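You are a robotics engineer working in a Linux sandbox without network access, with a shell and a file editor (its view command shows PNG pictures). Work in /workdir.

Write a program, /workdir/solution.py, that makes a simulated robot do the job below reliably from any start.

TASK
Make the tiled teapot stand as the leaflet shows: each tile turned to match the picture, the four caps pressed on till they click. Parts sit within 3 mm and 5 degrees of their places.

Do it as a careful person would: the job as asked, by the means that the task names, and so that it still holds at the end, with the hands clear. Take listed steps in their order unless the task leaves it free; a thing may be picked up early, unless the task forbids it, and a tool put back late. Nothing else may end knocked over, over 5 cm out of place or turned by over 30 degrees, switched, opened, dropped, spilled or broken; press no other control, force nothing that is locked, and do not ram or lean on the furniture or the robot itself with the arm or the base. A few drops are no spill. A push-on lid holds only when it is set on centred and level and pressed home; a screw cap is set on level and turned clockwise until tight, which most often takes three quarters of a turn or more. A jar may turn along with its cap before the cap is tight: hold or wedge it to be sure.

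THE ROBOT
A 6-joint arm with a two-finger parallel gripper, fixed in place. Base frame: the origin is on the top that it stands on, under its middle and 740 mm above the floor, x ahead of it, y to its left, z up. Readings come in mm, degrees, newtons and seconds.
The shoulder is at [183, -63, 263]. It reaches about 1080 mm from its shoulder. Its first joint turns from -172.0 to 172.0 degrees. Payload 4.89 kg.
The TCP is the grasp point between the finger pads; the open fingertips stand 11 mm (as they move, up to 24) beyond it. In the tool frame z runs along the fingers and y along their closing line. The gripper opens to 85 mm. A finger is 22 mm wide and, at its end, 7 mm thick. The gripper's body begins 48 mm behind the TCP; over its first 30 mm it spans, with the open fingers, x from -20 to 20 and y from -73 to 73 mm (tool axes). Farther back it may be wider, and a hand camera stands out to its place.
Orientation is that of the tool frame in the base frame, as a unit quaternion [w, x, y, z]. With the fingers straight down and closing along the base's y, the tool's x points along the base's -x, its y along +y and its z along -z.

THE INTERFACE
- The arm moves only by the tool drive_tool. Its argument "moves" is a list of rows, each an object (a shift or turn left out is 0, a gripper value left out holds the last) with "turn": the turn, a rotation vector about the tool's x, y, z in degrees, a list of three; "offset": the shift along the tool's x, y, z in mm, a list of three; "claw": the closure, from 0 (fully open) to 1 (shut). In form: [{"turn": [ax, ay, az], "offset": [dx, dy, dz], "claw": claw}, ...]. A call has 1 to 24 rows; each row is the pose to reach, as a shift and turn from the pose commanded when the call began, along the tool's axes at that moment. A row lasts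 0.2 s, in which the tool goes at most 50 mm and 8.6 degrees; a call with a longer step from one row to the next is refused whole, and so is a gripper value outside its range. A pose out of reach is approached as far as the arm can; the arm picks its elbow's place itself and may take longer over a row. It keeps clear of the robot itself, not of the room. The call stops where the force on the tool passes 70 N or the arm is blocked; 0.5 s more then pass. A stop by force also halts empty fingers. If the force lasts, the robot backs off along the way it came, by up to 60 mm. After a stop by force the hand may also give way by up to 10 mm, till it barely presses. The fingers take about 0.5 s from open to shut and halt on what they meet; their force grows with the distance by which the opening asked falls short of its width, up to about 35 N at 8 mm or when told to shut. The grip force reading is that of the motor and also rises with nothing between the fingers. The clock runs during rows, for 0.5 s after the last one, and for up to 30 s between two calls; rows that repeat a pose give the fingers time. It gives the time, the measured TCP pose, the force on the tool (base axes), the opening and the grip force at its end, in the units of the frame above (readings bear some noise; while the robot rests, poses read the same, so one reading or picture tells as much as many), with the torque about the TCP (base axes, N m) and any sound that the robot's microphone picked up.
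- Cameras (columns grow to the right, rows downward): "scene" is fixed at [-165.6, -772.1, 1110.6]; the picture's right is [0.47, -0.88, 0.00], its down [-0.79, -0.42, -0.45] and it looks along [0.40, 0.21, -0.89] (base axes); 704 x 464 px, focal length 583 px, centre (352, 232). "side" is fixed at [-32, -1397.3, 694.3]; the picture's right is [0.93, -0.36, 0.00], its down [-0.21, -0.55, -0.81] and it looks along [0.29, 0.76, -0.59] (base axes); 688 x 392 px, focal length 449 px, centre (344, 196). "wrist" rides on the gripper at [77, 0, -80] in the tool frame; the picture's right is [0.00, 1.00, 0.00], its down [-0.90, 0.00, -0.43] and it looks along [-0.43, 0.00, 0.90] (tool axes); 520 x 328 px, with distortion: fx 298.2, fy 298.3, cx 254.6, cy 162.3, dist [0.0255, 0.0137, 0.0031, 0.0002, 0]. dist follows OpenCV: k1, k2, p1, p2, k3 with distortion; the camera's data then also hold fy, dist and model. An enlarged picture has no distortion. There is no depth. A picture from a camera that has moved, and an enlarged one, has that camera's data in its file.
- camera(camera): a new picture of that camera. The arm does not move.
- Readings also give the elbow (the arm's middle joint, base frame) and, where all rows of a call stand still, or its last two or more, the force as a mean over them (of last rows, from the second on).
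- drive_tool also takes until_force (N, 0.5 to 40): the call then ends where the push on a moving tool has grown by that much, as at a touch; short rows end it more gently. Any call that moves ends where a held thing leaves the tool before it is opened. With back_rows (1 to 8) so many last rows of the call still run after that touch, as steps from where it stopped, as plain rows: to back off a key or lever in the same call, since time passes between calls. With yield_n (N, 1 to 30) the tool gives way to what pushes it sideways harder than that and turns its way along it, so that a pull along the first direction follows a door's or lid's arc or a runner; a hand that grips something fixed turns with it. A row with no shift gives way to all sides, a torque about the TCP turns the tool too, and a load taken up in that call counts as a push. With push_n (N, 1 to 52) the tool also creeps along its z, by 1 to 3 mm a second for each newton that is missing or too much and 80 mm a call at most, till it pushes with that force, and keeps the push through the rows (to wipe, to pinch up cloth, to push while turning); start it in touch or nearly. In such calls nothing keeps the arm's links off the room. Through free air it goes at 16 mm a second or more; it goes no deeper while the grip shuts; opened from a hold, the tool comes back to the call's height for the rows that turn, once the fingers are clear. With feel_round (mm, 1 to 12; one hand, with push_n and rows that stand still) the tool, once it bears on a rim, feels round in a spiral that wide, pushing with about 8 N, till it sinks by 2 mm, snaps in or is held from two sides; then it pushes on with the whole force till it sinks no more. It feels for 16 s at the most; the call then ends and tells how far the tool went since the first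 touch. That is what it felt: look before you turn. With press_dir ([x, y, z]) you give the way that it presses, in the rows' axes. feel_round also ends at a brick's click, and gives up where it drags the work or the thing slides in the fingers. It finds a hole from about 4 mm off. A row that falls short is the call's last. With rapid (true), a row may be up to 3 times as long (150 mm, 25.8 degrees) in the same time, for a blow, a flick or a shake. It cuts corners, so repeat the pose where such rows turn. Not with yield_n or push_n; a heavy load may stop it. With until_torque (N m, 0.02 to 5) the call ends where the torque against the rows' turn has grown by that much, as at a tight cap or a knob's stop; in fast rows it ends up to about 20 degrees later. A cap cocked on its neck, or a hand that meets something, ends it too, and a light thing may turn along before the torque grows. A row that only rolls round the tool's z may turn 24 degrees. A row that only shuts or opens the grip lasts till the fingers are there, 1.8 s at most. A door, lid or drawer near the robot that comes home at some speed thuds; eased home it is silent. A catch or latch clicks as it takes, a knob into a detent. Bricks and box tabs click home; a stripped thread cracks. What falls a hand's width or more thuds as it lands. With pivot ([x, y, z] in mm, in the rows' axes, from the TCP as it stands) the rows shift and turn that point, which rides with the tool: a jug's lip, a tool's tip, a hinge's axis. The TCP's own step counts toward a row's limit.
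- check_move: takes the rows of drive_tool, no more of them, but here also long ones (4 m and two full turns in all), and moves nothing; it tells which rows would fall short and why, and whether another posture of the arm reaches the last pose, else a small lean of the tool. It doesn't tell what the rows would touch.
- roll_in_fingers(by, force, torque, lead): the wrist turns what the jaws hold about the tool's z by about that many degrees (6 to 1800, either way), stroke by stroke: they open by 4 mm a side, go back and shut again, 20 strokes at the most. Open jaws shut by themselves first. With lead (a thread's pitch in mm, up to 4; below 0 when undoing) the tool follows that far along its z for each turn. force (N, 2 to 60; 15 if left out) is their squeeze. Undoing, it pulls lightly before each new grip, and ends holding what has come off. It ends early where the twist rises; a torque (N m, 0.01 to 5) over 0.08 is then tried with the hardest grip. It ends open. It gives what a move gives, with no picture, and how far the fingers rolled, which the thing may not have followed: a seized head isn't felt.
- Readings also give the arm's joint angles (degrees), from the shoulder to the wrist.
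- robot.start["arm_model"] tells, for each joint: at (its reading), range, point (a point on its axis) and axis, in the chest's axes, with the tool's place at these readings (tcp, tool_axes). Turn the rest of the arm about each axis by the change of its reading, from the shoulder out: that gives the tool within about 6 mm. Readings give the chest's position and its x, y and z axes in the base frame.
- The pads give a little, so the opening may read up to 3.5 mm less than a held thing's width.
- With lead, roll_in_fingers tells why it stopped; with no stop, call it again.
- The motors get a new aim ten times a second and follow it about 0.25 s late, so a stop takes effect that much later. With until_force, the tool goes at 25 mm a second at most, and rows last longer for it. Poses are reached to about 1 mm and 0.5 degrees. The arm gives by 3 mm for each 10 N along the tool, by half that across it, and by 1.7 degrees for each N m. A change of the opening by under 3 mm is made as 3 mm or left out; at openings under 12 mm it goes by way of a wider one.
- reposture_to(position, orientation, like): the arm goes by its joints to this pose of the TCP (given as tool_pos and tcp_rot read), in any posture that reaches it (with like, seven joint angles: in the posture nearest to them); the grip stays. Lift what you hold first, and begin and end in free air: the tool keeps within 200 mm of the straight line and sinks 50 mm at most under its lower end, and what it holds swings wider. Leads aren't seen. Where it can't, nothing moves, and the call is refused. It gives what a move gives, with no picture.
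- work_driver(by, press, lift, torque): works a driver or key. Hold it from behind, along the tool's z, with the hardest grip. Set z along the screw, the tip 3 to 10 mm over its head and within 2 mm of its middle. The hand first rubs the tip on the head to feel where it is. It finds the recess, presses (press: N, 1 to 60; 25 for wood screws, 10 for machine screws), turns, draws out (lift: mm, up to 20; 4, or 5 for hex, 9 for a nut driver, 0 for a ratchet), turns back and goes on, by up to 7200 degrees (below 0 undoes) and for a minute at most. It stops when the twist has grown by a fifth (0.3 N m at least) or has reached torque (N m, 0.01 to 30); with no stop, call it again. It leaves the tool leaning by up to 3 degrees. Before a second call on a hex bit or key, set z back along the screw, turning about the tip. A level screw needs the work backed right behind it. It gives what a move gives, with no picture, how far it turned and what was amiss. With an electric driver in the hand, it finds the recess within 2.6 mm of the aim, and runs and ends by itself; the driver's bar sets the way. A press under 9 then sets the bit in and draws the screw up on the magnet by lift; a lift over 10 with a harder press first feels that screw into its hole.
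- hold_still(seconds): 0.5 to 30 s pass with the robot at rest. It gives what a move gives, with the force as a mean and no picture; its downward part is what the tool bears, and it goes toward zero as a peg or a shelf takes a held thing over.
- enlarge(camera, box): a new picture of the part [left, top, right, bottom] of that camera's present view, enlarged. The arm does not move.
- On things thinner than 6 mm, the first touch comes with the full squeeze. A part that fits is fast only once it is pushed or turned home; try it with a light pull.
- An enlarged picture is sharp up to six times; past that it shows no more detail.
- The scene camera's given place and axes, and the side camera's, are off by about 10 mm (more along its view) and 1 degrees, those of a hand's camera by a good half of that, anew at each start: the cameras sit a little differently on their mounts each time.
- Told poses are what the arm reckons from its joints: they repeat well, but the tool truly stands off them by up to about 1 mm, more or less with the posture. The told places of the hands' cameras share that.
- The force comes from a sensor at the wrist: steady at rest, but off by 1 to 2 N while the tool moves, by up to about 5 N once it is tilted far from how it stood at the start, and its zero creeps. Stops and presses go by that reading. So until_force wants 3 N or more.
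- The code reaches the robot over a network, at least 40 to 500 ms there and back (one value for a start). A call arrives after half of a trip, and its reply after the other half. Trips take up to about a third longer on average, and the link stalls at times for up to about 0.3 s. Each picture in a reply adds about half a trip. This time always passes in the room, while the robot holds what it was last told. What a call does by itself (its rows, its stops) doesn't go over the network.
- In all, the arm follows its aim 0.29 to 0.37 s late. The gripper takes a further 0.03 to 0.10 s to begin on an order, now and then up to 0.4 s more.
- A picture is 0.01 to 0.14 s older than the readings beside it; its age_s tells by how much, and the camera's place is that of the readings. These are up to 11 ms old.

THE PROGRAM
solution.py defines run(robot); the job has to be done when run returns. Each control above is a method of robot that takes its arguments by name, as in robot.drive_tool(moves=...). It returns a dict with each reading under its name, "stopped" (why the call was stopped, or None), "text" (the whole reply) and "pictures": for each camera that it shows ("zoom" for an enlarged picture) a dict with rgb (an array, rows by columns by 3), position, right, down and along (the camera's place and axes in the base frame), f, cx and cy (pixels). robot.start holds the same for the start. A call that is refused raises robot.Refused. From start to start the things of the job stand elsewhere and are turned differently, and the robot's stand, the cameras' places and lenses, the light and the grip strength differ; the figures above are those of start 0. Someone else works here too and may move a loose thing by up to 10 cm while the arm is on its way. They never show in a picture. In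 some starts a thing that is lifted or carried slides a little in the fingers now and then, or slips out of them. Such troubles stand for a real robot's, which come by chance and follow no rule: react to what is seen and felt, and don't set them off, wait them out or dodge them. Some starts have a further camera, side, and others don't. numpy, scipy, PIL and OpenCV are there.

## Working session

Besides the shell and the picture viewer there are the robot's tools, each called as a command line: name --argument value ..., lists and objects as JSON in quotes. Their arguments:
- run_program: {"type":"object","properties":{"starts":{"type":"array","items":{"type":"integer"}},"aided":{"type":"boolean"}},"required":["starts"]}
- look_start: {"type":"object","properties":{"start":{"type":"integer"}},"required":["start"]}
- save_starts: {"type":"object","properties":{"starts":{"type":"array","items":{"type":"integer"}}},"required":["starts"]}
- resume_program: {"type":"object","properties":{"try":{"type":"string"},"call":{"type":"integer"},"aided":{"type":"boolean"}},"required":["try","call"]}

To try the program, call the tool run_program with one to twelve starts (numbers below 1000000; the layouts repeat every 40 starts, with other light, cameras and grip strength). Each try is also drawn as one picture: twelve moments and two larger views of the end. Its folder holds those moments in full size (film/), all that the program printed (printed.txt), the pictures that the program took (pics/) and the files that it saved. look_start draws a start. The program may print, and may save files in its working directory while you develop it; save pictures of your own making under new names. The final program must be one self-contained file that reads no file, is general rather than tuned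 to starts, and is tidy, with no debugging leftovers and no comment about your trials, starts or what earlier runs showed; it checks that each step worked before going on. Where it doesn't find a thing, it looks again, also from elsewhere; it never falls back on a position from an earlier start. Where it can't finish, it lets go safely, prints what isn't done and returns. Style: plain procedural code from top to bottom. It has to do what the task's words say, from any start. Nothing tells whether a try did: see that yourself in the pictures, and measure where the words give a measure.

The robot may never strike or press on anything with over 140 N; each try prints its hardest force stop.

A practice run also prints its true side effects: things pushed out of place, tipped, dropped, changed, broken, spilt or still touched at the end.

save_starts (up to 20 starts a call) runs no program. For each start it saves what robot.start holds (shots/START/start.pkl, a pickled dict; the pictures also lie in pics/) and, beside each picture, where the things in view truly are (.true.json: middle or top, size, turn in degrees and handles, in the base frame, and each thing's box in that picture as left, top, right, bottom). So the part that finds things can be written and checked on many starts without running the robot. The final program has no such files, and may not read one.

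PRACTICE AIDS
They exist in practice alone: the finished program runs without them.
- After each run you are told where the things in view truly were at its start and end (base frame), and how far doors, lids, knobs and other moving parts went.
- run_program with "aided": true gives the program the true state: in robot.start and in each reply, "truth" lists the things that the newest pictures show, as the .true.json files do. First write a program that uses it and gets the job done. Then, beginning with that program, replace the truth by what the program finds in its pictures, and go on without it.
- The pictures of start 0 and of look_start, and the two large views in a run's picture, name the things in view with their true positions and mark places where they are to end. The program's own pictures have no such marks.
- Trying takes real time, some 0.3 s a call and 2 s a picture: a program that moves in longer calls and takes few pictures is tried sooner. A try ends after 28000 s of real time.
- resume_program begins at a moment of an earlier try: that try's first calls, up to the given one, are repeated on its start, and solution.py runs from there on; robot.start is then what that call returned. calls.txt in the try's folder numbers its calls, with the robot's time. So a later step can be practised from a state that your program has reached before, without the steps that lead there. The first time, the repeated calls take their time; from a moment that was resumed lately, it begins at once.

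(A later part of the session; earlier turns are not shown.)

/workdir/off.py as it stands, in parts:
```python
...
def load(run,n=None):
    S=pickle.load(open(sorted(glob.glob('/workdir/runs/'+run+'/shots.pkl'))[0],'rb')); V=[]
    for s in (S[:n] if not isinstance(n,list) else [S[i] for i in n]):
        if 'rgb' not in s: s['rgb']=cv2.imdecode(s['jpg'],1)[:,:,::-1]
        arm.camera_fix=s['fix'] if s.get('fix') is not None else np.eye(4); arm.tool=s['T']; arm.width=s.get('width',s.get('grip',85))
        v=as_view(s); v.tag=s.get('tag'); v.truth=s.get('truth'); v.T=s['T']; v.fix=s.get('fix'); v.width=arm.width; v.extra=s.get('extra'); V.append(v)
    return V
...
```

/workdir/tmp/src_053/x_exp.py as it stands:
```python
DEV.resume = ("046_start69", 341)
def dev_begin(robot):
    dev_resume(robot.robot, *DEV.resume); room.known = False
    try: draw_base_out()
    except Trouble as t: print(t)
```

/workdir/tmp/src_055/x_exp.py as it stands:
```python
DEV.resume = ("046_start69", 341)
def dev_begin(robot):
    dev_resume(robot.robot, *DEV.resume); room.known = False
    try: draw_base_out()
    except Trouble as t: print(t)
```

```bash
cd /workdir; cat src/5_look.py
```

```text
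# ---------------------------------------------------------------- looking round

LEVEL = (20, 20, 0, 0, 0, 5)     # the slack of a thing that stands flat on the table
SIDEWAYS = (1, 1, 1, 0, 0, 0)    # the slack for the small errors of a single view


def yaws_near(yaw, step=30):
    return sorted(yaw + np.arange(-180, 180, step), key=lambda other: abs(other - yaw))


def present_yaw():
    return yaw_and_lean(arm.aim)[0]


def look_at(point, distance, yaws, sideways=0.0):
    """Brings the hand camera this far from a point, at the first yaw that the arm can get to."""
    in_view = apply(arm.camera_mount @ arm.camera_fix, (sideways, -0.06 * distance, distance))
    axis = np.cross(UP, unit(to_easy_reach(point)))
    for lean, yaw in sorted(product((0, 10, 20, 30), enumerate(yaws)), key=lambda way: way[0] + 2.5 * way[1][0]):
        T = downward(point, yaw[1], lean * axis) @ pose(*-in_view)
        if room.leaflet is None:
            T = at_height(T, max(T[2, 3], SURVEY_Z))
        if hand_room(T, OPEN) > 10 and travel(T, None if arm.held else OPEN):
            return True
    return False


def survey():
    """Pictures of the whole work area from above; from other places at each call."""
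    room.surveys += 1
    arm.side = 1
    DEV.tag = "survey"  # DEV
    first = bearing(arm.aim[:3, 3] - room.middle) + 17 * room.surveys
    views = []
    for radius, turns in ((400, range(0, 360, 36)), (130, range(315, 0, -90))):
        for turn in turns:
            point = apply(pose(*room.middle, rz=first + turn), (radius, 0, 0))
            point += max(0, 270 - reach_of(point)) * unit(to_easy_reach(point))
            if look_at(point, 430, yaws_near(first + turn + 180, 45)):
                views.append(take_view())
    if not views:
        raise Trouble("the hand camera cannot be brought over the table")
    return views


def find_base_and_leaflet(views):
    """Finds the base, and the leaflet on its stand, which the arm has to keep clear of.

    The base's x axis is made to point away from one who reads the leaflet.
    """
    def best_fit(kind, z, radius, least):
        fits = []
        for score, rough in spot(kind, plan_view(views, room.middle, radius, 7), 0.4)[:5]:
            T, quality = measure(kind, at_height(rough, z), views, 30, LEVEL, fine=10)
            fits.append((score * (quality + 0.1), T))
        merit, T = max(fits, key=lambda fit: fit[0], default=(0, None))
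        log(kind, [round(float(s), 2) for s, _ in fits], numbers(T) if merit else None)  # DEV
        if merit < least:
            raise Trouble(f"the {kind} is not to be seen")
        return T

    base = best_fit("base", 0, 450, 0.16)
    room.middle = base[:3, 3]
    if room.leaflet is None:
        room.leaflet = best_fit("leaflet", 6, 500, 0.22)
    away = heading(room.leaflet if room.base is None else room.base)
    room.base = pose(*room.middle, rz=away + wrap(heading(base) - away, 90))


def without_fitted(view, kinds=PARTS):
    """The view with the parts of these kinds that are in the stand left out."""
    view = SimpleNamespace(**{**vars(view), "clear": view.clear.copy()})
    for place in room.places:
        if place.seen is not None and place.kind in kinds:
            hide(view, shell(place.kind, room.base @ place.seen))
    return view


def base_views(yaw, distance, aim=(0, 0), sideways=0.0):
    """A picture of the base without what is on it, or none. aim is taken from the camera's side."""
    DEV.tag = "base"  # DEV
    point = apply(pose(*room.base[:3, 3], rz=yaw), (*aim, BASE_TOP))
    if not look_at(point, distance, yaws_near(yaw), sideways):
        return []
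    return [without_fitted(take_view(shell("base", room.base), 15))]


def corner_views(yaw):
    """A picture of a corner of the base, from low enough for a held part to fall harmlessly."""
    return base_views(yaw, 175, (50, 70))


def measure_base(reach):
    """Measures the base from all four sides."""
    views = [view for yaw in square_yaw() + np.arange(0, 360, 90) for view in corner_views(yaw)]
    T, quality = measure("base", room.base, views, reach, LEVEL)
    if quality < 0.5:
        room.known = False
        raise Trouble("the base is no longer where it was seen")
    room.base = T


def calibrate():
    """Finds how the camera sits on the hand, from pictures of the base from all sides."""
    far, near, old_fix = [], [], arm.camera_fix
    for yaw in square_yaw() + np.arange(0, 360, 90):
        far += base_views(yaw, 320, sideways=-80) + base_views(yaw, 320, sideways=80)
        near += corner_views(yaw)
    for views, reach, camera_slack in ((far + near, 25, (7, 7, 7, 1, 1, 1)), (near, 1.5, (1, 1, 0, 0, 0, 0))):
        room.base, quality = measure("base", room.base, views, reach, LEVEL, camera_slack)
        log("calibrated", numbers(room.base), quality, numbers(arm.camera_fix), len(views))  # DEV
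        if quality < 0.55:
            arm.camera_fix = old_fix
            raise Trouble("the pictures of the base do not agree")


def square_yaw():
    """The yaw nearest to the present one that is square to the base."""
    return present_yaw() + wrap(heading(room.base) - present_yaw(), 90)


def is_fitted(kind, T):
    """Whether a part at about T is one that is already in its place."""
    return any(apart(T, room.base @ place.seen) < 11 and T[2, 3] < place.seen[2, 3] + 6
               and abs(wrap(heading(T) - heading(room.base @ place.seen), place.symmetry)) < 20
               for place in room.places if place.kind == kind and place.seen is not None)


def spot_loose(kind, view, middle, radius):
    """Like spot, for the parts in a view that are not yet fitted."""
    alike = [] if kind in TILES else TILES if kind == "face-down tile" else [kind]
    view = without_fitted(without_yellow(view) if kind == "rail" else view, alike)
    hide(view, shell("leaflet", room.leaflet))
    doubt = {"rail": 0, "cap": 0.3}.get(kind, 0.1)     # much on the stand looks like a cap or a tile
    usual_height = {"rail": 14, "cap": 9}.get(kind, 20)
    return [(score - doubt * covers("base", room.base, T[:3, 3], 12), T)
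            for score, T in spot(kind, plan_view([view], middle, radius, usual_height), 0.6)
            if not is_fitted(kind, T)]


def add_hint(kind, T, score):
    """Notes where a part of a kind may lie. A score of 2 is for one that has been measured."""
    rivals = [hint for hint in room.hints if hint.kind == kind and apart(hint.pose, T) < 14]
    if all(hint.score <= score for hint in rivals):
        room.hints = [hint for hint in room.hints if all(hint is not rival for rival in rivals)]
        room.hints.append(SimpleNamespace(kind=kind, pose=T, score=score))


def gather_hints(views):
    """Notes what the survey's pictures show of loose parts and of free table."""
    room.hints = []
    wanted = {place.kind for place in (*room.places, room.turned_up) if place.seen is None}
    for view, kind in product(views, wanted):
        for score, T in spot_loose(kind, view, apply(camera_of(view), 400 * UP), 330):
            add_hint(kind, T, score)
    room.plan = plan_view(views, room.middle, 560, 0)


def ways_to_lie(kind, on_stand):
    """The ways in which a part may lie, as poses from the rough one, with the slack of each."""
    if kind.endswith("tile"):
        return [(pose(0, 0, 0, *lean, 0) @ pose(z=-TILE_THICK / 2), (6, 6, 6, 10, 10, 8))
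                for lean in [(0, 0), *disc(0, 0, 17)[::12]]]
    if kind == "rail":
        return [(pose(ry=slope) @ pose(rx=roll), (8, 6, 6, 0.3, 3, 3))
                for slope, roll in product((0, 8, -8) if on_stand else (0,), (0, 35, 90, 180, 270, 325))]
    rolls = [(0, 0), (0, 180), *product(range(0, 360, 45), (40, 90))]
    return [(pose(rz=yaw) @ pose(ry=roll), (5, 5, 5, *[12 if roll % 180 else 2] * 2, 0)) for yaw, roll in rolls]


def bore_facing(T, view):
    """How squarely the end of a cap at T that should have the bore faces the camera."""
    return -unit(apply(inv(T), camera_of(view)[:3, 3]))[2]


def shows_bore(T, view):
    """Whether a view shows the bore's sharp rim where a cap at T should have it."""
    T = measure("cap", T, [view], 2, SIDEWAYS)[0]
    circles = apply(T, [lifted(disc(0, 0, radius), -CAP_HALF) for radius in np.linspace(2.4, 6.4, 11)])
    shades = np.log(sample(cv2.GaussianBlur(view.rgb, (0, 0), 1), project(view, circles)[0]).mean(2) + 10)
    rim, face = (np.median(steps.max(0)) for steps in np.split(np.abs(np.diff(shades, axis=0)), [6]))
    log("   bore", rim, face, bore_facing(T, view))  # DEV
    return rim > 2.5 * face + 0.02


def measure_cap(T, views):
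    """Tells the ends of a cap apart, whose outline fits T. Returns its pose and the quality."""
    ways = [measure("cap", T @ pose(rx=turn), views, 3, (3, 3, 3, 3, 3, 0), fine=1.2)[0] for turn in (0, 180)]
    with_bore = [T for T in ways if any(shows_bore(T, view) for view in views if bore_facing(T, view) > 0.3)]
    T = min(with_bore or ways, key=lambda T: max(bore_facing(T, view) for view in views))
    quality = np.mean([measure("cap", T, [view], 2, SIDEWAYS)[1] for view in views])
    for ground in (0, BOARD_TOP):
        if abs(T[2, 2]) > 0.99 and abs(T[2, 3] - CAP_HALF - ground) < 3:
            T = pose(*T[:2, 3], ground + CAP_HALF, rx=180 * (T[2, 2] < 0))
    return T, quality


def unpainted_share(T, view):
    """The share of the upper face of a tile at T that a view shows without colour."""
    rgb = sample(view.rgb, project(view, apply(T, [lifted(disc(0, 0, 19), TILE_THICK / 2)]))[0])
    return np.mean(rgb.min(2) > 0.65 * rgb.max(2))


def measure_loose(kind, rough, views):
    """The pose of a loose part that best explains the views, and its quality."""
    def evidence(fit):
        return fit[1] * (sum(len(visible_edges(kind, fit[0], view)) for view in views) if kind == "rail" else 1)

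    for home in (room.base @ place.pose for place in room.places if place.kind == kind == "rail"):
        if covers(kind, home, rough[:3, 3], 6) and abs(home[:3, 0] @ rough[:3, 0]) > 0.99:
            bare = [without_fitted(view, [kind]) for view in views]
            T, quality = measure(kind, pose(z=3) @ home, bare, 4, (0, 0, 3, 1, 3, 0), fine=2)
            if quality > 0.7:       # it hangs on the pins
                return T, quality
    sight, on_stand = (camera_of(views[0]) - rough)[:3, 3], covers("base", room.base, rough[:3, 3], 20)
    fits = [measure(kind, pose(*rise * sight / sight[2]) @ rough @ lie, views, 6, slack)
            for rise in ((0, 8, 16, 24) if on_stand else (0,)) for lie, slack in ways_to_lie(kind, on_stand)]
    log("   lies", [(round(tilt(T)), round(float(q), 2), round(evidence((T, q)))) for T, q in sorted(fits, key=evidence)[::-1][:7]])  # DEV
    T, quality = max(fits, key=evidence)
    if kind == "cap":
        return measure_cap(T, views)
    if kind == "face-down tile":
        quality *= min(unpainted_share(T, view) for view in views) ** 2
    frame = lying_frame(kind, T)        # what lies nearly level is taken to lie level
    return frame @ (inv(frame) @ T).round(), quality


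def examine(kind, hint):
    """Looks closely where a part may lie. Returns its pose and the pictures, or None."""
    def promise(one):
        score, T = one
        return score - min(apart(T, hint.pose), 40) / 200 - 0.15 * sum(apart(T, other) < 15 for other in tried)

    DEV.tag = "examine " + kind  # DEV
    yaw, tried = present_yaw(), []
    if kind == "rail":
        yaw += wrap(heading(hint.pose) + 90 - yaw, 180)
    for _ in range(3 if hint.score > 0.78 or reach_of(hint.pose[:3, 3]) < 250 else 1):
        if not look_at(hint.pose[:3, 3], 210, yaws_near(yaw), -40):
            return None
        yaw = present_yaw()
        found = spot_loose(kind, take_view(), hint.pose[:3, 3], 200)
        log("examine", kind, hint.pose[:3, 3], round(float(hint.score), 2), [(round(float(s), 2), round(apart(T, hint.pose))) for s, T in found][:5])  # DEV
        if found:
            rough = max(found, key=promise)[1]
            tried.append(rough)
            views = [take_view(shell(kind, rough), 22)]
            # From one side alone, it stays open which way a cap leans, and whether a white tile only mirrors a lamp.
            for turn, sideways in ((120, -40), (240, -40)) if kind in ("cap", "face-down tile") else ((0, 50),):
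                if look_at(rough[:3, 3], 210, yaws_near(yaw + turn), sideways):
                    views.append(take_view(shell(kind, rough), 22))
            T, quality = measure_loose(kind, rough, views)
            log("   ->", T[:3, 3], "yaw", heading(T), "tilt", tilt(T), "q", quality, dev_truth(kind, T)); dev_mark(kind, T); DEV.shots[-1]["rough"] = rough, len(views)  # DEV
            if quality > 0.6 and not is_fitted(kind, T):
                for score, other in found:
                    if other is not rough and (score > 0.9 or apart(other, hint.pose) < 14):
                        add_hint(kind, other, score)
                return T, views
        yaw += 150 if kind == "rail" else 100
    return None


def upset(T, place):
    """By what angle a part at T has to be turned over for its place."""
    return abs(tilt(T) - tilt(place.pose))


def litters_stand(kind, T):
    """Whether a loose part at T lies on the stand, wholly or in part."""
    return covers("base", room.base, T[:3, 3], 20) or covers("base", room.base, shell(kind, T), 3).any()


def find_litter(kind):
    """Like examine, for each loose part of a kind that is seen on the stand."""
    DEV.tag = "litter"  # DEV
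    if look_at(room.middle, 330, yaws_near(square_yaw())):
        for score, T in spot_loose(kind, take_view(), room.middle, 230):
            if litters_stand(kind, T) and score > 0.6:
                found = examine(kind, SimpleNamespace(pose=T, score=0))
                if found and litters_stand(kind, found[0]):
                    yield found


def find_part(place):
    """Like examine, for any part for a place; if possible one that litters the stand or lies the right way up."""
    def suits(T, angle=50):
        return upset(T, place) < angle or litters_stand(place.kind, T)

    def promise(hint):
        return hint.score if hint.score < 2 or suits(hint.pose) else 0.78 - upset(hint.pose, place) / 1e4

    for search in range(3):
        if search:
            gather_hints(survey())
        for _ in range(14):
            hints = [hint for hint in room.hints if hint.kind == place.kind]
            if place.kind == "rail" and search < 2:
                hints = [hint for hint in hints if hint.score != 2 or suits(hint.pose, 130)]
            if not hints:
                break
            hint = max(hints, key=promise)
            room.hints = [other for other in room.hints if other is not hint]
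            found = examine(place.kind, hint)
            if found:
                add_hint(place.kind, found[0], 2)
                if suits(found[0]) or (hint.score == 2 and apart(found[0], hint.pose) < 14):
                    return found
    return None


def greenness(plan):
    return cv2.GaussianBlur(plan.shades[..., 1] - plan.shades[..., 0], (5, 5), 1.5)


def table_greenness():
    """How green the survey's pictures show the table round the base."""
    places = room.plan.places
    rim = covers("base", room.base, places, 30) & ~covers("base", room.base, places, 10)
    return np.nanmedian(greenness(room.plan)[rim])


def free_spots(spacing):
    """Spots in easy reach where the survey showed bare table, the best first, with the taken places round each."""
    places = room.plan.places
    bare = (greenness(room.plan) > table_greenness() - 0.09) & ~covers("base", room.base, places, 20)
    bare[[0, -1]] = bare[:, [0, -1]] = False
    space = CELL * cv2.distanceTransform(np.uint8(bare), cv2.DIST_L2, 5)
    headroom = obstacle_distance(places + 60 * UP)
    awkward = length(to_easy_reach(places)) + length(places - room.middle) / 3
    merit = np.minimum(space, 160) + 0.5 * np.minimum(headroom, 280) - 0.3 * awkward
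    merit -= 20 * sum(length(places - used) < 80 for used in room.used_spots)
    merit[(space < 55) | (apply(inv(room.leaflet), places)[..., 0] > -60)] = -np.inf
    merit[(reach_of(places) < 320) | (reach_of(places) > (850 if arm.side > 0 else 570))] = -np.inf
    while merit.max() > -np.inf:
        middle = places[np.unravel_index(merit.argmax(), merit.shape)]
        merit[length(places - middle) < spacing] = -np.inf
        if any(best_posture(downward(middle + TRAVEL_Z * UP, yaw))[0] > 25 for yaw in (0, 180)):
            yield middle, places[~bare & (length(places - middle) < 260)]


def taken_now(middle, radius):
    """Looks anew at the table round a spot. Returns the places there that are not bare."""
    DEV.tag = "free"  # DEV
    aims = apply(pose(*middle, rz=present_yaw()), [(0.4 * radius, 60, 0), (-0.4 * radius, -60, 0)])
    views = [take_view() for aim in aims if look_at(aim, 190, yaws_near(present_yaw()))]
    if not views:
        return middle[None]
    plan = plan_view(views, middle, radius, 0)
    green = greenness(plan)
    log("free spot", middle, table_greenness(), np.nanmin(green), np.nanmedian(green))  # DEV
    return plan.places[green < max(np.nanmedian(green), table_greenness() - 0.05) - 0.12]
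```

```bash
cd /workdir; cat src/x_exp.py; cat src/dev.py; cat build.sh; cat lg; grep -vE "anchor|lies|placed" runs/058_start262/log.txt | head -40 | cut -c1-230
```

```text
DEV.litter = {3: (22, 50, 25), 7: (58, 38, 30), 11: (-45, 10, 20), 13: (62, 80, 0)}
_take_side = take_side
def take_side(place):
    _take_side(place)
    k = [p is place for p in room.places].index(True)
    if k in DEV.litter:
        if fetch(place):
            x, y, yaw = DEV.litter.pop(k)
            for turn in (0, 180, 90, 270):
                T = room.base @ pose(x, y, 29.5 + half_size(place.kind)[2], rz=yaw + turn) @ pose(rx=tilt(place.pose)) @ inv(arm.held.grip)
                if travel(pose(z=30) @ T, None, [T]):
                    feel_towards(T, 5, 3); release(); log("EXP littered", k); break
            let_go()
import pickle, time, os
DEV = SimpleNamespace(shots=[], t0=time.time(), tag="", truth=None, file=None if os.environ.get("OFFLINE") else open("log.txt", "w"))
def log(*a):
    np.set_printoptions(precision=2, suppress=True, linewidth=200)
    print("[%4.0f|%3d]" % (getattr(arm, "reply", {}).get("time_s", 0), len(DEV.shots)), *[round(float(x), 2) if isinstance(x, (float, np.floating)) else x for x in a], file=DEV.file, flush=True)
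def dev_note(reply):
    known = ("time_s", "tool_pos", "tcp_rot", "ft_force", "wrist_torque", "grip_width", "grasp_force", "joint angles", "elbow", "joints allow", "chest ", "stops so far")
    extra = [l for l in reply["text"].split("\n") if not l.startswith(known) and "as much as was asked" not in l and "mean" not in l]
    if extra: log("   !!", " | ".join(extra)[:300])
def dev_shot(reply):
    p = dict(reply["pictures"]["zoom"]); p.pop("rgb"); p["jpg"] = cv2.imencode(".jpg", reply["pictures"]["zoom"]["rgb"][:, :, ::-1], [cv2.IMWRITE_JPEG_QUALITY, 95, cv2.IMWRITE_JPEG_SAMPLING_FACTOR, cv2.IMWRITE_JPEG_SAMPLING_FACTOR_444])[1]
    p.update(T=arm.tool, aim=arm.aim, width=arm.width, tag=DEV.tag, truth=reply.get("truth"), fix=getattr(arm, "camera_fix", None), gains=getattr(room, "gains", None)); DEV.shots.append(p)
def dev_save():
    pickle.dump(DEV.shots, open("shots.pkl", "wb"))
def dev_truth(kind, T):
    tr = [t for t in (DEV.shots[-1].get("truth") or []) if kind in t["name"]] if DEV.shots else []
    if not tr: return ""
    t = min(tr, key=lambda t: length(t["centre"] - T[:3, 3]))
    return "| truth off %s yaw %s tilt %s" % (np.round(T[:3, 3] - t["centre"], 1), t.get("yaw"), t.get("tilt"))
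def dev_mark(kind, T):
    if DEV.shots: DEV.shots[-1]["extra"] = (kind, T)
class DevRobot:
    def __init__(self, robot): self.robot, self.calls = robot, 0
    def __getattr__(self, name):
        thing = getattr(self.robot, name)
        if name in ("start", "Refused"): return thing
        def call(**kw):
            self.calls += 1
            return thing(**kw)
        return call
def dev_state():
    a = {k: v for k, v in vars(arm).items() if k not in ("robot", "reply", "lens")}
    a["lens"] = SimpleNamespace(**{k: v for k, v in vars(arm.lens).items() if k not in ("rgb", "light", "clear")})
    r = {k: v for k, v in vars(room).items() if k != "plan"}
    if not os.path.exists("plan.pkl"): pickle.dump(room.plan, open("plan.pkl", "wb"))
    DEV.states[arm.robot.calls] = pickle.dumps((a, r)); pickle.dump(DEV.states, open("states.pkl", "wb"))
    return "call %d" % arm.robot.calls
DEV.states = {}
def dev_resume(robot, run, call):
    a, r = pickle.loads(pickle.load(open(f"/workdir/runs/{run}/states.pkl", "rb"))[call])
    vars(arm).update(a); vars(room).update(r); room.bad_grips = []; room.used_spots = []; room.plan = pickle.load(open(f"/workdir/runs/{run}/plan.pkl", "rb"))
    arm.robot = DevRobot(robot); arm.robot.calls = call; note(arm.robot.hold_still(seconds=0.5))
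def tip_height(): return arm.tool[2, 3] - tip_reach(0)
DEV.resume = None
def dev_begin(robot):
    if DEV.resume: dev_resume(robot.robot, *DEV.resume)
_begin = begin
def begin(robot):
    if DEV.resume:
        robot = SimpleNamespace(start=pickle.load(open("/workdir/shots/0/start.pkl", "rb")))
    _begin(robot)
#!/bin/bash
# ./build.sh dev [extra] | final
cd /workdir
if [ "$1" = final ]; then cat src/[0-9]_*.py | grep -v '# DEV$' > solution.py; else cat src/[0-9]_*.py src/dev.py $2 > solution.py; fi
python -m py_compile solution.py && wc -l solution.py
#!/bin/bash
# lg RUN t0 t1 [width]
grep -v -e 'check:' -e '  lies' -e anchor -e '!! stops so far' runs/$1/log.txt | awk -F'[][|]' -v a=$2 -v b=$3 '$2+0>=a && $2+0<=b' | sed 's/  */ /g' | uniq | cut -c1-${4:-170}
[  11|  4] check: [-48.18 213.23 330.  ] (row 5: the arm would meet the robot's body; short by 6.0 mm and 0.0 degrees; no clear pos
[  11|  4] check: [-48.18 213.23 330.  ] (row 5: the arm would meet the robot's body; short by 6.0 mm and 0.0 degrees; no clear pos
[  11|  4] check: [-94.64 166.59 330.  ] (row 5: the arm would meet the robot's body; short by 4.0 mm and 1.0 degrees; no clear pos
[  11|  4] check: [-94.64 166.59 330.  ] (row 4: the arm would meet the robot's body; short by 20.0 mm and 3.0 degrees; no clear po
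[  11|  4] check: [-48.3  279.07 330.  ] (row 6: the arm would meet the robot's body; short by 7.0 mm and 1.0 degrees; no clear pos
[  11|  4] check: [-48.3  279.07 330.  ] (row 5: the arm would meet the robot's body; short by 3.0 mm and 1.0 degrees; no clear pos
[  11|  4] check: [-160.48  166.46  330.  ] (row 8: the arm would meet the robot's body; short by 19.0 mm and 5.0 degrees; no clear po
[  11|  4] check: [-160.48  166.46  330.  ] (row 6: the arm would meet the robot's body; short by 23.0 mm and 6.0 degrees; no clear po
[  11|  4] check: [-94.94 325.53 330.  ] (row 5: the arm would meet the robot's body; short by 11.0 mm and 4.0 degrees; no clear po
[  11|  4] check: [-94.94 325.53 330.  ] (row 5: the arm would meet the robot's body; short by 7.0 mm and 6.0 degrees; no clear pos
[  11|  4] check: [-82.69 258.46 330.  ] (row 8: the arm would meet the robot's body; short by 33.0 mm and 1.0 degrees; no clear po
[  11|  4] check: [-82.69 258.46 330.  ] (row 6: the arm would meet the robot's body; short by 4.0 mm and 0.0 degrees; no clear pos
[  11|  4] check: [-207.12  212.93  330.  ] (row 6: the arm would meet the robot's body; short by 23.0 mm and 8.0 degrees; no clear po
[  11|  4] check: [-207.12  212.93  330.  ] (row 3: the arm would meet the robot's body; short by 14.0 mm and 0.0 degrees; no clear po
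[  11|  4] check: [-129.23  211.92  330.69] (row 3: the arm would meet the robot's body; short by 25.0 mm and 4.0 degrees; no clear po
[  11|  4] check: [-129.23  211.92  330.69] (row 3: the arm would meet the robot's body; short by 29.0 mm and 1.0 degrees; no clear po
[  11|  4] check: [-160.78  325.41  330.  ] (row 11: the arm would meet the robot's body; short by 17.0 mm and 13.0 degrees; no clear 
[  11|  4] check: [-160.78  325.41  330.  ] (row 8: the arm would meet the robot's body; short by 3.0 mm and 6.0 degrees; no clear pos
[  11|  4] check: [-82.33 323.66 330.  ] (row 4: the arm would meet the robot's body; short by 28.0 mm and 5.0 degrees; no clear po
[  11|  4] check: [-82.33 323.66 330.  ] (row 5: the arm would meet the robot's body; short by 10.0 mm and 4.0 degrees; no clear po
[  11|  4] check: [-207.25  278.76  330.  ] (row 8: the arm would meet the robot's body; short by 10.0 mm and 5.0 degrees; no clear po
[  11|  4] check: [-207.25  278.76  330.  ] (row 5: the arm would meet the robot's body; short by 10.0 mm and 13.0 degrees; no clear p
[  11|  4] check: [-194.7   211.32  330.  ] (row 5: the arm would meet the robot's body; short by 24.0 mm and 6.0 degrees; no clear po
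[  11|  4] check: [-194.7   211.32  330.  ] (row 3: the arm would meet the robot's body; short by 6.0 mm and 0.0 degrees; no clear pos
[  21|  5] check: [-230.09   82.83  330.  ] (row 1: the arm would meet the robot's body; short by 34.0 mm and 4.0 degrees; no clear po
[  21|  5] check: [-230.09   82.83  330.  ] (row 1: the arm would meet the robot's body; short by 34.0 mm and 4.0 degrees; no clear po
[  21|  5] check: [-221.73   72.51  330.  ] (row 1: the arm would meet the robot's body; short by 36.0 mm and 1.0 degrees; no clear po
[  21|  5] check: [-221.73   72.51  330.  ] (row 1: the arm would meet the robot's body; short by 35.0 mm and 1.0 degrees; no clear po
[  21|  5] check: [-285.57   82.73  330.  ] (row 1: the arm would meet the robot's body; short by 37.0 mm and 4.0 degrees; no clear po
[  21|  5] check: [-285.57   82.73  330.  ] (row 1: the arm would meet the robot's body; short by 36.0 mm and 4.0 degrees; no clear po
[  21|  5] check: [-241.55   19.34  330.4 ] (row 1: the arm would meet the robot's body; short by 35.0 mm and 5.0 degrees; another pos
[  21|  5] check: [-241.55   19.34  330.4 ] (row 1: the arm would meet the robot's body; short by 34.0 mm and 5.0 degrees; another pos
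[  21|  5] check: [-241.55   19.34  330.4 ] (row 1: the arm would meet the robot's body; short by 36.0 mm and 1.0 degrees; another pos
[  21|  5] check: [-241.55   19.34  330.4 ] (row 1: the arm would meet the robot's body; short by 37.0 mm and 2.0 degrees; another pos
[  21|  5] check: [-241.55   19.34  330.4 ] (row 1: the arm would meet the robot's body; short by 19.0 mm and 6.0 degrees; another pos
[  21|  5] check: [-241.55   19.34  330.4 ] (row 1: the arm would meet the robot's body; short by 16.0 mm and 6.0 degrees; another pos
[  21|  5] check: [-241.55   19.34  330.4 ] (row 1: the arm would meet the robot's body; short by 34.0 mm and 1.0 degrees; another pos
[  21|  5] check: [-241.55   19.34  330.4 ] (row 1: the arm would meet the robot's body; short by 37.0 mm and 2.0 degrees; another pos
[  21|  5] check: [-241.55   19.34  330.4 ] (row 1: the arm would meet the robot's body; short by 37.0 mm and 4.0 degrees; another pos
[  21|  5] check: [-241.55   19.34  330.4 ] (row 1: the arm would meet the robot's body; short by 36.0 mm and 5.0 degrees; another pos
```

```bash
cd /workdir; ./lg 058_start262 0 120 260; grep -c . runs/058_start262/calls.txt; grep -n -E "drive_tool|reposture" runs/058_start262/calls.txt | head -20 | cut -c1-200; diff <(cat tmp/src_055/1_motion.py) src/1_motion.py
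```

```text
[ 24| 5] !! out of reach, approached as far as the arm can: row 1 (row 1: the arm would meet the robot's body; short by 8.0 mm and 1.0 degrees)
[ 24| 5] REPOSTURE refused
[ 25| 5] !! out of reach, approached as far as the arm can: row 1 (row 1: the arm would meet the robot's body; short by 34.0 mm and 4.0 degrees)
[ 25| 5] TROUBLE the arm did not get there: out of reach
[ 28| 5] !! out of reach, approached as far as the arm can: row 1 (row 1: the arm would meet the robot's body; short by 6.0 mm and 1.0 degrees)
[ 28| 5] REPOSTURE refused
[ 29| 5] !! out of reach, approached as far as the arm can: row 1 (row 1: the arm would meet the robot's body; short by 31.0 mm and 3.0 degrees)
[ 29| 5] TROUBLE the arm did not get there: out of reach
[ 32| 5] !! out of reach, approached as far as the arm can: row 1 (row 1: the arm would meet the robot's body; short by 13.0 mm and 1.0 degrees)
[ 33| 5] TROUBLE the arm was in its own way
[ 120| 18] base [0.56, 0.14, 0.13] [340.14 82.29 0. 0. 0. 53.88]
[ 120| 18] leaflet [0.39, 0.17, 0.12, 0.11] [459.21 254.01 6. 0. 0. 43.78]
2014
2:2 1.9 s drive_tool
5:5 4.6 s drive_tool
8:8 7.2 s drive_tool
11:11 11.1 s drive_tool
38:38 20.7 s drive_tool
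57:57 24.2 s drive_tool
58:58 25.3 s drive_tool
70:70 27.8 s drive_tool
71:71 28.9 s drive_tool
89:89 32.2 s drive_tool
90:90 33.4 s reposture_to
92:92 49.9 s drive_tool
93:93 55.5 s drive_tool
94:94 56.4 s drive_tool
97:97 62.3 s drive_tool
98:98 63.7 s drive_tool
101:101 66.3 s drive_tool
104:104 69.0 s drive_tool
107:107 71.6 s drive_tool
110:110 74.3 s drive_tool
372a373,380
> def unfold():
>     """Takes the tool up and outward from where the arm is in its own way: straight as far as that goes."""
>     place = arm.aim[:3, 3]
>     T = downward(place + 40 * unit(to_easy_reach(place)) + 70 * UP, yaw_and_lean(arm.aim)[0])
>     drive(line(arm.aim, T, step=15))
>     reposture(T)
> 
> 
392,393c400
<             place = arm.aim[:3, 3]
<             reposture(downward(place + 40 * unit(to_easy_reach(place)) + 70 * UP, yaw_and_lean(arm.aim)[0]))
---
>             unfold()
```

```bash
cd /workdir; cat off.py; python - <<'E'
import pickle, numpy as np
np.set_printoptions(precision=1, suppress=True, linewidth=200)
s=pickle.load(open('runs/058_start262/shots.pkl','rb'))
for p in s[:9]:
    T=p['T']; print(T[:3,3], p['aim'][:3,3], np.degrees(np.arctan2(T[1,0],T[0,0])), np.degrees(np.arccos(-T[2,2])))
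E
grep -l "own way" runs/05[0-9]*/printed.txt
```

```text
"""offline helpers"""
import os,glob,pickle,sys,time
os.environ["OFFLINE"]="1"
for f in sorted(glob.glob('/workdir/src/[0-9]_*.py'))+['/workdir/src/dev.py']: exec(compile(open(f).read(),f,'exec'),globals())
from mont import mont
np.set_printoptions(precision=2,suppress=True,linewidth=200)
arm.clicks=0; arm.camera_fix=np.eye(4); room.leaflet=None
def load(run,n=None):
    S=pickle.load(open(sorted(glob.glob('/workdir/runs/'+run+'/shots.pkl'))[0],'rb')); V=[]
    for s in (S[:n] if not isinstance(n,list) else [S[i] for i in n]):
        if 'rgb' not in s: s['rgb']=cv2.imdecode(s['jpg'],1)[:,:,::-1]
        arm.camera_fix=s['fix'] if s.get('fix') is not None else np.eye(4); arm.tool=s['T']; arm.width=s.get('width',s.get('grip',85))
        v=as_view(s); v.tag=s.get('tag'); v.truth=s.get('truth'); v.T=s['T']; v.fix=s.get('fix'); v.width=arm.width; v.extra=s.get('extra'); V.append(v)
    return V
def bgr(v,shade=True):
    im=v.rgb[:,:,::-1].astype(np.uint8).copy()
    if shade:
        c,_=cv2.findContours(v.clear,cv2.RETR_LIST,cv2.CHAIN_APPROX_SIMPLE); cv2.drawContours(im,c,-1,(255,255,0),1)
    return im
def draw(im,kind,T,v,col=(255,0,255),found=False):
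    e=visible_edges(kind,T,v)
    for p in project(v,apply(T,e[:,:3]))[0]:
        if 0<=p[0]<im.shape[1]-1 and 0<=p[1]<im.shape[0]-1: im[int(round(p[1])),int(round(p[0]))]=col
    if found:
        E=find_edges(e,T,v,0.6); m=edge_misses([E],T,np.zeros(12))
        for p,n,r in zip(E.pixels,E.outward,m): cv2.line(im,tuple(p.round().astype(int)),tuple((p-n*np.clip(r,-.6,.6)*40).round().astype(int)),(0,0,255) if abs(r)>.3 else (0,255,0),1)
    return im
def truepose(t):
    k=t['name']; k={'frame rail':'rail','corner cap':'cap','slate base':'base'}.get(k,k)
    y=t.get('yaw',0)-{'border tile':90,'corner tile':180}.get(k,0); c=list(t['centre'])
    if k=='base': c[2]=0
    return k,pose(*c,rz=y)@pose(rx=180 if t['tilt']>150 else 0)
def restore(run,call=None):
    S=pickle.load(open(f'/workdir/runs/{run}/states.pkl','rb')); a,r=pickle.loads(S[call or max(S)])
    vars(arm).update(a); vars(room).update(r); arm.hub=arm.model["point"][0][:2]; arm.side=a.get("side",1); room.bad_grips=[]; room.used_spots=[]; return sorted(S)
def load_pics(run,ids):
    import json
    V=[]
    for i in ids:
        f=f'/workdir/runs/{run}/pics/{i:03d}_zoom'; s=json.load(open(f+'.json')); s['rgb']=cv2.imread(f+'.png')[:,:,::-1]
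        axes=np.transpose([s["right"],s["down"],s["along"]]); arm.tool=pose(*s["position"],*Rotation.from_matrix(axes).as_rotvec(degrees=True))@inv(arm.camera_mount)
        v=as_view(s); v.T=arm.tool; V.append(v)
    return V
def pic_ids(run): return sorted(int(p.split('/')[-1].split('_')[0]) for p in glob.glob(f'/workdir/runs/{run}/pics/*_zoom.png'))
[547.5 163.7 330. ] [547.4 163.5 330. ] -166.67418430647598 0.1620969527765174
[447.  330.1 329.7] [446.8 329.8 330. ] -130.5618558656614 0.11463807330863368
[268.3 405.  330.6] [267.6 404.9 330. ] -94.94396895167715 0.11458321385189336
[117.7 414.2 330. ] [117.1 413.9 330. ] -13.781360057534027 0.2561765835773222
[-127.7  370.   331. ] [-128.4  369.3  330. ] 66.63551831416869 9.767425742585267
[  38.1 -497.8  330.4] [  37.8 -497.7  330. ] -118.65935474270134 29.905405188102282
[ 298.3 -217.1  329.7] [ 298.5 -216.9  330. ] 100.55040199706546 0.2562748393773638
[ 469.9 -124.3  329.6] [ 469.3 -124.5  330. ] 136.5673796652219 0.11459490142556966
[553.   50.9 329.8] [553.   50.8 330. ] 172.54717794360337 0.22915657562033315
runs/054_start171/printed.txt
runs/057_start209/printed.txt
runs/057_start222/printed.txt
runs/058_start262/printed.txt
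```

```bash
cd /workdir; ./lg 058_start262 1140 1260 200; echo; ./lg 058_start274 580 700 200
```

```text
[1144|186] EXP littered 7
[1147|187] examine corner tile [131.77 189.04 20. ] 0.93 [(0.92, 2)]
[1152|189] -> [133.1 190.06 16.03] yaw -44.1 tilt 0.0 q 1.0 
[1152|189] plan cost 168.81 yaw 45.9 lean 0.0 stance [0. 0. 0.] True room 32.44
[1157|190] pregrasp [ 0.13 -0.14 -0.15 0.23 0. 0.02] 1.0
[1162|190] gripped 48.0 of 47.44 force [ 0.5 -0.2 1.8] [ 0.1 -0.37 -0.28 0.13 -0.32 -0.15]
[1164|190] !! stopped in row 10: the held thing left the tool; the commanded pose is now the measured one
[1164|190] TROUBLE the arm did not get there: stopped in row 10: the held thing left the tool; the commanded pose is now the measured one
[1166|190] ===== corner tile [48. 48.] call 965
[1169|191] examine corner tile [132.8 189.66 10. ] 3.0 [(0.94, 102), (0.92, 2), (0.5, 174)]
[1171|193] -> [132.54 189.99 15. ] yaw -44.42 tilt 0.0 q 1.0 
[1171|193] plan cost 270.09 yaw 135.58 lean 0.0 stance [0. 0. 0.] False room 31.56
[1177|194] pregrasp [ 0.02 0.33 0.46 0.11 0.04 -0.03] 1.0
[1182|194] gripped 48.0 of 47.44 force [0.6 0.2 1.2] [ 0.19 -0.07 0.05 -0.13 0.3 0.24]
[1196|194] !! stopped in row 1: the held thing left the tool; the commanded pose is now the measured one
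[1196|194] TROUBLE the arm stopped on its way: stopped in row 1: the held thing left the tool; the commanded pose is now the measured one
[1198|194] ===== corner tile [48. 48.] call 986
[1214|196] examine corner tile [342.14 150.29 20. ] 0.0 [(0.8, 8), (0.55, 55), (0.55, 115), (0.53, 143)]
[1216|198] -> [337.38 150.43 29.51] yaw 84.44 tilt 15.61 q 1.0 
[1216|198] LITTER corner tile [ 59.09 39.66 29.51 -15.26 4.11 30.82]
[1216|198] plan cost 349.33 yaw 175.37 lean 15.61 stance [0. 0. 0.] False room 75.98
[1222|199] pregrasp [-0.08 0.47 0.23 -0.47 0.31 0.01] 1.0
[1226|199] gripped 48.0 of 47.44 force [0.4 0.3 0.5] [-0.25 0.07 0.12 0.01 -0.12 -0.11]
[1246|201] free spot [ 368.14 -355.71 0. ] 0.18 -0.17 0.18

[ 584| 86] EXP littered 3
[ 588| 87] examine border tile [ 98.79 341.07 20. ] 0.94 [(0.92, 109), (0.85, 3)]
[ 591| 89] -> [100.4 342.36 15.5 ] yaw 98.77 tilt 0.0 q 1.0 
[ 591| 89] plan cost 195.0 yaw -81.23 lean 0.0 stance [0. 0. 0.] True room 128.04
[ 596| 90] pregrasp [-0.2 0.29 0.39 0.12 0.17 0.07] 1.0
[ 601| 90] gripped 48.1 of 47.44 force [-0.4 -0.6 5.2] [ 0.06 0.36 -0.63 0.07 0.09 -0.16]
[ 602| 90] !! stopped in row 6: the held thing left the tool; the commanded pose is now the measured one
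[ 602| 90] TROUBLE the arm did not get there: stopped in row 6: the held thing left the tool; the commanded pose is now the measured one
[ 604| 90] ===== border tile [ 0. 48.] call 368
[ 607| 91] examine border tile [100.11 341.76 10. ] 3.0 [(0.92, 0), (0.7, 67), (0.61, 35)]
[ 609| 93] -> [ 99.4 341.32 16.37] yaw 98.86 tilt 0.0 q 1.0 
[ 609| 93] plan cost 269.95 yaw -81.14 lean 0.0 stance [0. 0. 0.] True room 126.68
[ 613| 94] pregrasp [ 0.4 -0.08 -0.43 0.12 0.24 -0.02] 1.0
[ 618| 94] gripped 48.1 of 47.44 force [0.4 0.1 0.2] [-0.17 -0.07 -0.24 0.07 0.09 -0.06]
[ 625| 95] base check [ 0.07 0.21 -0.05] 0.96
[ 627| 96] held [ 0.06 -0.14 -0.29] [-0.06 0.06 -0.09] at [ 0.08 0.06 17.38] q 1.0 w 48.1 
[ 632| 96] lined up 2 [1.55 0.32 1.59 0.39]
[ 632| 96] lowered [ 0.21 -1.08 24.52 -0.5 -0.3 -0.07] F [1.4 0.3 1.5] [0.01, -0.01, 0.01]
[ 636| 97] held [ 2.55 -0.35 0.11] [-0.01 0.06 -1.64] at [ 0.07 0.11 15.74] q 1.0 w 48.3 
[ 637| 97] !! stopped in row 3: the force on the tool passed its limit at 70 N (the readings are from after the stop); the commanded pose is now the measured one
[ 637| 97] TROUBLE the arm did not get there: stopped in row 3: the force on the tool passed its limit at 70 N (the readings are from after the stop); the commanded pose is now the measured one
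[ 647| 99] free spot [ 372.94 -378.95 0. ] 0.09 0.05 0.08
[ 662| 99] set down 0.53 [ 373.43 -379.12 8.16] 2.63
[ 664| 99] ===== border tile [ 0. 48.] call 413
[ 680|101] examine border tile [390.94 103.05 20. ] 0.0 [(0.74, 7), (0.7, 70)]
[ 683|103] -> [394.27 89.27 34.52] yaw 43.74 tilt 0.0 q 1.0 
[ 683|103] LITTER border tile [22.01 49.94 34.52 0. 0. 25.22]
[ 683|103] plan cost 185.96 yaw -136.26 lean 0.0 stance [0. 0. 0.] True room 145.21
[ 688|104] pregrasp [ 0.05 -0.11 0. 1.01 -0.12 0.03] 1.0
[ 693|104] gripped 48.1 of 47.44 force [ 0.4 -0.1 1.3] [ 0.31 0.39 0.01 0.04 -0.11 -0.06]
```

```bash
cd /workdir; cat ed.py; grep -n "TILE_HALF\|^PARTS\|^TILES" src/2_shapes.py | head; sed -n '/^def covers/,/^def /p;/^def shifted/,/^def /p' src/2_shapes.py; ./lg 058_start269 1460 1720 200 | grep -v placed; ./lg 058_start269 3540 3600 200
```

```text
import sys
def rep(n,a,b,cnt=1):
    import glob
    p=glob.glob(f'/workdir/src/{n}*.py')[0]; s=open(p).read()
    assert s.count(a)>=1,("not found",n,a[:70])
    assert cnt==0 or s.count(a)==cnt,("count",s.count(a),a[:70])
    open(p,'w').write(s.replace(a,b))
def fn(n,name,new):
    import glob,re
    p=glob.glob(f'/workdir/src/{n}*.py')[0]; s=open(p).read()
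    a=s.index(f"\ndef {name}(")+1; m=re.search(r"\n\n\n\S",s[a:]); b=a+m.start()+1 if m else len(s)
    open(p,'w').write(s[:a]+new.strip("\n")+"\n"+s[b:] if new else s[:a]+s[b:].lstrip("\n"))
12:TILE_HALF, TILE_THICK = 23.72, 13.0
13:TILE_RIM = TILE_HALF * np.array([(1, 1), (-1, 1), (-1, -1), (1, -1)])
15:TILES = ("flower tile", "border tile", "corner tile")
16:PARTS = TILES + ("rail", "cap")
61:    beside = np.abs(np.arange(640) - 319.5) > 10 * TILE_HALF
85:    half = np.array([TILE_HALF, TILE_HALF, TILE_THICK / 2])
def shifted(kind, A, B):
    """How far any point of a thing goes, at most, from one pose to another."""
    return length(shell(kind, A) - shell(kind, B)).max()


def walk_round(ring, spacing):
[1461|258] -> [333.02 135.01 28.24] yaw 80.82 tilt 13.38 q 1.0 
[1461|258] LITTER corner tile [ 51.88 39.34 28.24 -13.11 3.35 29.56]
[1461|258] plan cost 370.75 yaw 171.48 lean 13.38 stance [0. 0. 0.] False room 78.32
[1466|259] pregrasp [-0.2 0.11 -0.31 -0.48 0.28 -0.01] 1.0
[1471|259] gripped 47.9 of 47.44 force [ 0.9 -0.6 1.5] [-0.15 -0.37 -0.22 0.11 0.02 0.14]
[1476|259] !! stopped in row 7: the held thing left the tool; the commanded pose is now the measured one
[1476|259] TROUBLE the arm stopped on its way: stopped in row 7: the held thing left the tool; the commanded pose is now the measured one
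[1478|259] ===== corner tile [48. 48.] call 1087
[1481|260] base check [-0.12 0.33 -0.12] 0.8
[1493|263] TROUBLE the border tile does not sit in its place
[1493|263] ===== border tile [ 0. 48.] call 1101
[1495|264] base check [ 0.13 -0.01 -0.03] 0.91
[1514|267] pushed 5.02 [-0.2 -1.6 0.1] [-82.98 0.14 43. ]
[1519|269] examine border tile [294.12 99.6 20.5 ] 3.0 [(0.83, 10), (0.58, 38), (0.55, 132)]
[1522|271] -> [289.85 95.54 20.15] yaw 141.14 tilt 0.0 q 1.0 
[1522|271] plan cost 170.08 yaw 141.14 lean 0.0 stance [0. 0. 0.] True room 49.15
[1528|272] pregrasp [ 0.11 -0.19 0.28 -0.02 0.09 0.05] 1.0
[1533|272] gripped 47.9 of 47.44 force [ 1.2 -0.6 0.4] [-0.23 -0.41 -0.59 0.25 0.03 0.04]
[1538|273] base check [-0.55 0.43 -0.32] 0.78
[1563|278] held [ 0.08 -0.02 0.08] [ 0.19 0.1 -0.12] at [ 0.4 0.1 17.25] q 1.0 w 47.9 
[1565|278] lined up 0 [0.23 0.17 0.22 0.31]
[1568|278] lowered [-0.06 -0.14 0.05 0.1 -0.01 -0.12] F [ 0.5 -0.4 0.7] [0.1, -0.01, 0.03]
[1572|279] ===== corner tile [48. 48.] call 1163
[1574|280] examine corner tile [380.41 104.52 10. ] 3.0 [(0.8, 47), (0.55, 8), (0.54, 122), (0.52, 44)]
[1576|282] -> [348.67 141.15 27.96] yaw 52.27 tilt 21.13 q 1.0 
[1576|282] plan cost 309.87 yaw 52.22 lean 21.13 stance [0. 0. 0.] False room 105.48
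[1584|283] pregrasp [ 0.1 -0.16 0.63 0.33 0.5 -0.02] 1.0
[1588|283] TROUBLE the fingers met something on their way round the corner tile
[1588|283] ===== corner tile [48. 48.] call 1177
[1590|284] examine corner tile [348.67 141.15 27.96] 2.0 [(0.6, 9), (0.58, 145), (0.57, 134), (0.55, 128), (0.55, 48)]
[1593|286] -> [348.78 141.43 28.99] yaw 52.02 tilt 20.18 q 0.9 
[1593|286] plan cost 358.38 yaw 142.05 lean 20.18 stance [0. 0. 0.] False room 106.21
[1600|287] pregrasp [-0.44 0.57 -0.76 -0.59 -0.07 0.05] 1.0
[1604|287] gripped 47.9 of 47.44 force [ 0.6 -0.1 1.6] [ 0.17 -0. -0.17 0.03 -0.22 -0.02]
[1624|289] free spot [ 368.34 -353.59 0. ] 0.07 0.05 0.08
[1630|289] set down -0.34 [ 368.19 -353.36 6.35] 0.38
[1646|290] examine corner tile [-108.27 434.08 8. ] 1.5 [(0.94, 4), (0.8, 104), (0.62, 118)]
[1648|292] -> [-104.09 432.38 6.62] yaw 71.17 tilt 0.0 q 0.91 
[1648|292] plan cost 169.95 yaw 161.17 lean 0.0 stance [0. 0. 0.] True room 263.74
[1653|293] pregrasp [-0.18 0.29 -0.24 0.11 0.05 -0.21] 1.0
[1658|293] gripped 47.9 of 47.44 force [ 0.4 -0.2 1. ] [ 0.01 0.1 0.21 0.11 -0.02 -0.19]
[1665|293] !! stopped in row 17: the held thing left the tool; the commanded pose is now the measured one
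[1665|293] TROUBLE the arm stopped on its way: stopped in row 17: the held thing left the tool; the commanded pose is now the measured one
[1666|293] ===== corner tile [48. 48.] call 1225
[1676|297] examine cap [214.34 50.41 9. ] 0.0 [(0.66, 2), (0.56, 126), (0.54, 101), (0.53, 175), (0.5, 98)]
[1696|300] bore 0.02 0.01 0.47
[1696|300] -> [215.53 52.53 18.74] yaw -104.99 tilt 70.71 q 0.35 
[1711|301] examine cap [214.34 50.41 9. ] 0.0 [(0.65, 9), (0.46, 132), (0.44, 119)]
[1719|302] REPOSTURE refused
[3540|704] held [ 0. -0.01 0.01] [-0. -0. -0.01] at [ 0.5 0.12 22.5 ] q 1.0 w 47.9 
[3542|704] lined up 0 [-0.07 -0.41 -0.09 -0.22]
[3543|704] lowered [-0.06 0.02 13.21 -0.04 0.22 0.16] F [ 1.3 -0.6 1.9] [0.12, 0.13, 0.02]
[3546|705] held [-0.01 -0.05 -0. ] [-0.01 0. -0. ] at [ 0.49 0.12 22.5 ] q 1.0 w 47.9 
[3548|705] lined up 0 [-0.09 0.24 -0.1 0.26]
[3549|705] lowered [-0.63 0.09 12.91 -0. 0.16 0.02] F [0.8 0. 2. ] [0.05, 0.13, 0.03]
[3552|706] held [-0. -0.08 0. ] [-0.01 0. -0. ] at [ 0.48 0.12 22.5 ] q 1.0 w 47.9 
[3554|706] lined up 0 [-0.35 0.28 -0.35 0.3 ]
[3556|706] lowered [-0.17 -0.02 12.82 0.11 -0.09 0.02] F [1.3 0. 3. ] [0.04, 0.22, 0.02]
[3557|706] TROUBLE the corner tile does not go into its place
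[3561|706] !! stopped in row 8: the held thing left the tool; the commanded pose is now the measured one
[3561|706] TROUBLE the arm stopped on its way: stopped in row 8: the held thing left the tool; the commanded pose is now the measured one
[3563|706] ===== corner tile [ 48. -48.] call 2698
[3566|707] base check [-0.13 0.08 -0.04] 0.97
[3576|709] placed flower tile [-0.47 -0.13 -0.09] [-0.01 -0.01 0.47] q 0.95
[3576|709] placed border tile [0.52 0.64 0.01] [ 0. -0.18 -0.07] q 1.0
[3576|709] placed border tile [-0.62 -0.46 -0.08] [-0.02 -0.12 0.14] q 1.0
[3576|709] placed border tile [-1.96 4.02 -0.08] [-0.62 0.21 14.85] q 0.36
[3576|709] placed border tile [-0.59 0.64 -0.07] [-0.01 -0.04 0.3 ] q 1.0
[3576|709] placed corner tile [ 0.55 1.73 -0.02] [ 0.42 -0.2 0.03] q 1.0
[3576|709] placed corner tile [ 0.54 1.45 -0.01] [-0.23 0.45 -0.01] q 1.0
[3576|709] placed corner tile [-0.72 0.31 -0.06] [ 0.43 -0.36 0.13] q 1.0
[3576|709] placed corner tile [ 4.18 1.88 -0.11] [ 0.59 -0.54 -0.71] q 0.11
[3581|710] examine corner tile [344.21 300.6 10. ] 3.0 [(0.93, 64)]
[3584|712] -> [374.67 239.11 6.53] yaw -37.16 tilt 0.0 q 1.0 
[3584|712] plan cost 178.26 yaw 142.84 lean 0.0 stance [0. 0. 0.] True room 29.26
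[3588|713] pregrasp [-0.36 0.2 -0.06 -0.02 -0.12 0.02] 1.0
[3593|713] gripped 47.9 of 47.44 force [0.1 0.2 2.4] [ 0. -0.49 0.21 0.29 0.14 0.29]
[3599|714] base check [ 0.26 -0.38 0.3 ] 0.97
```

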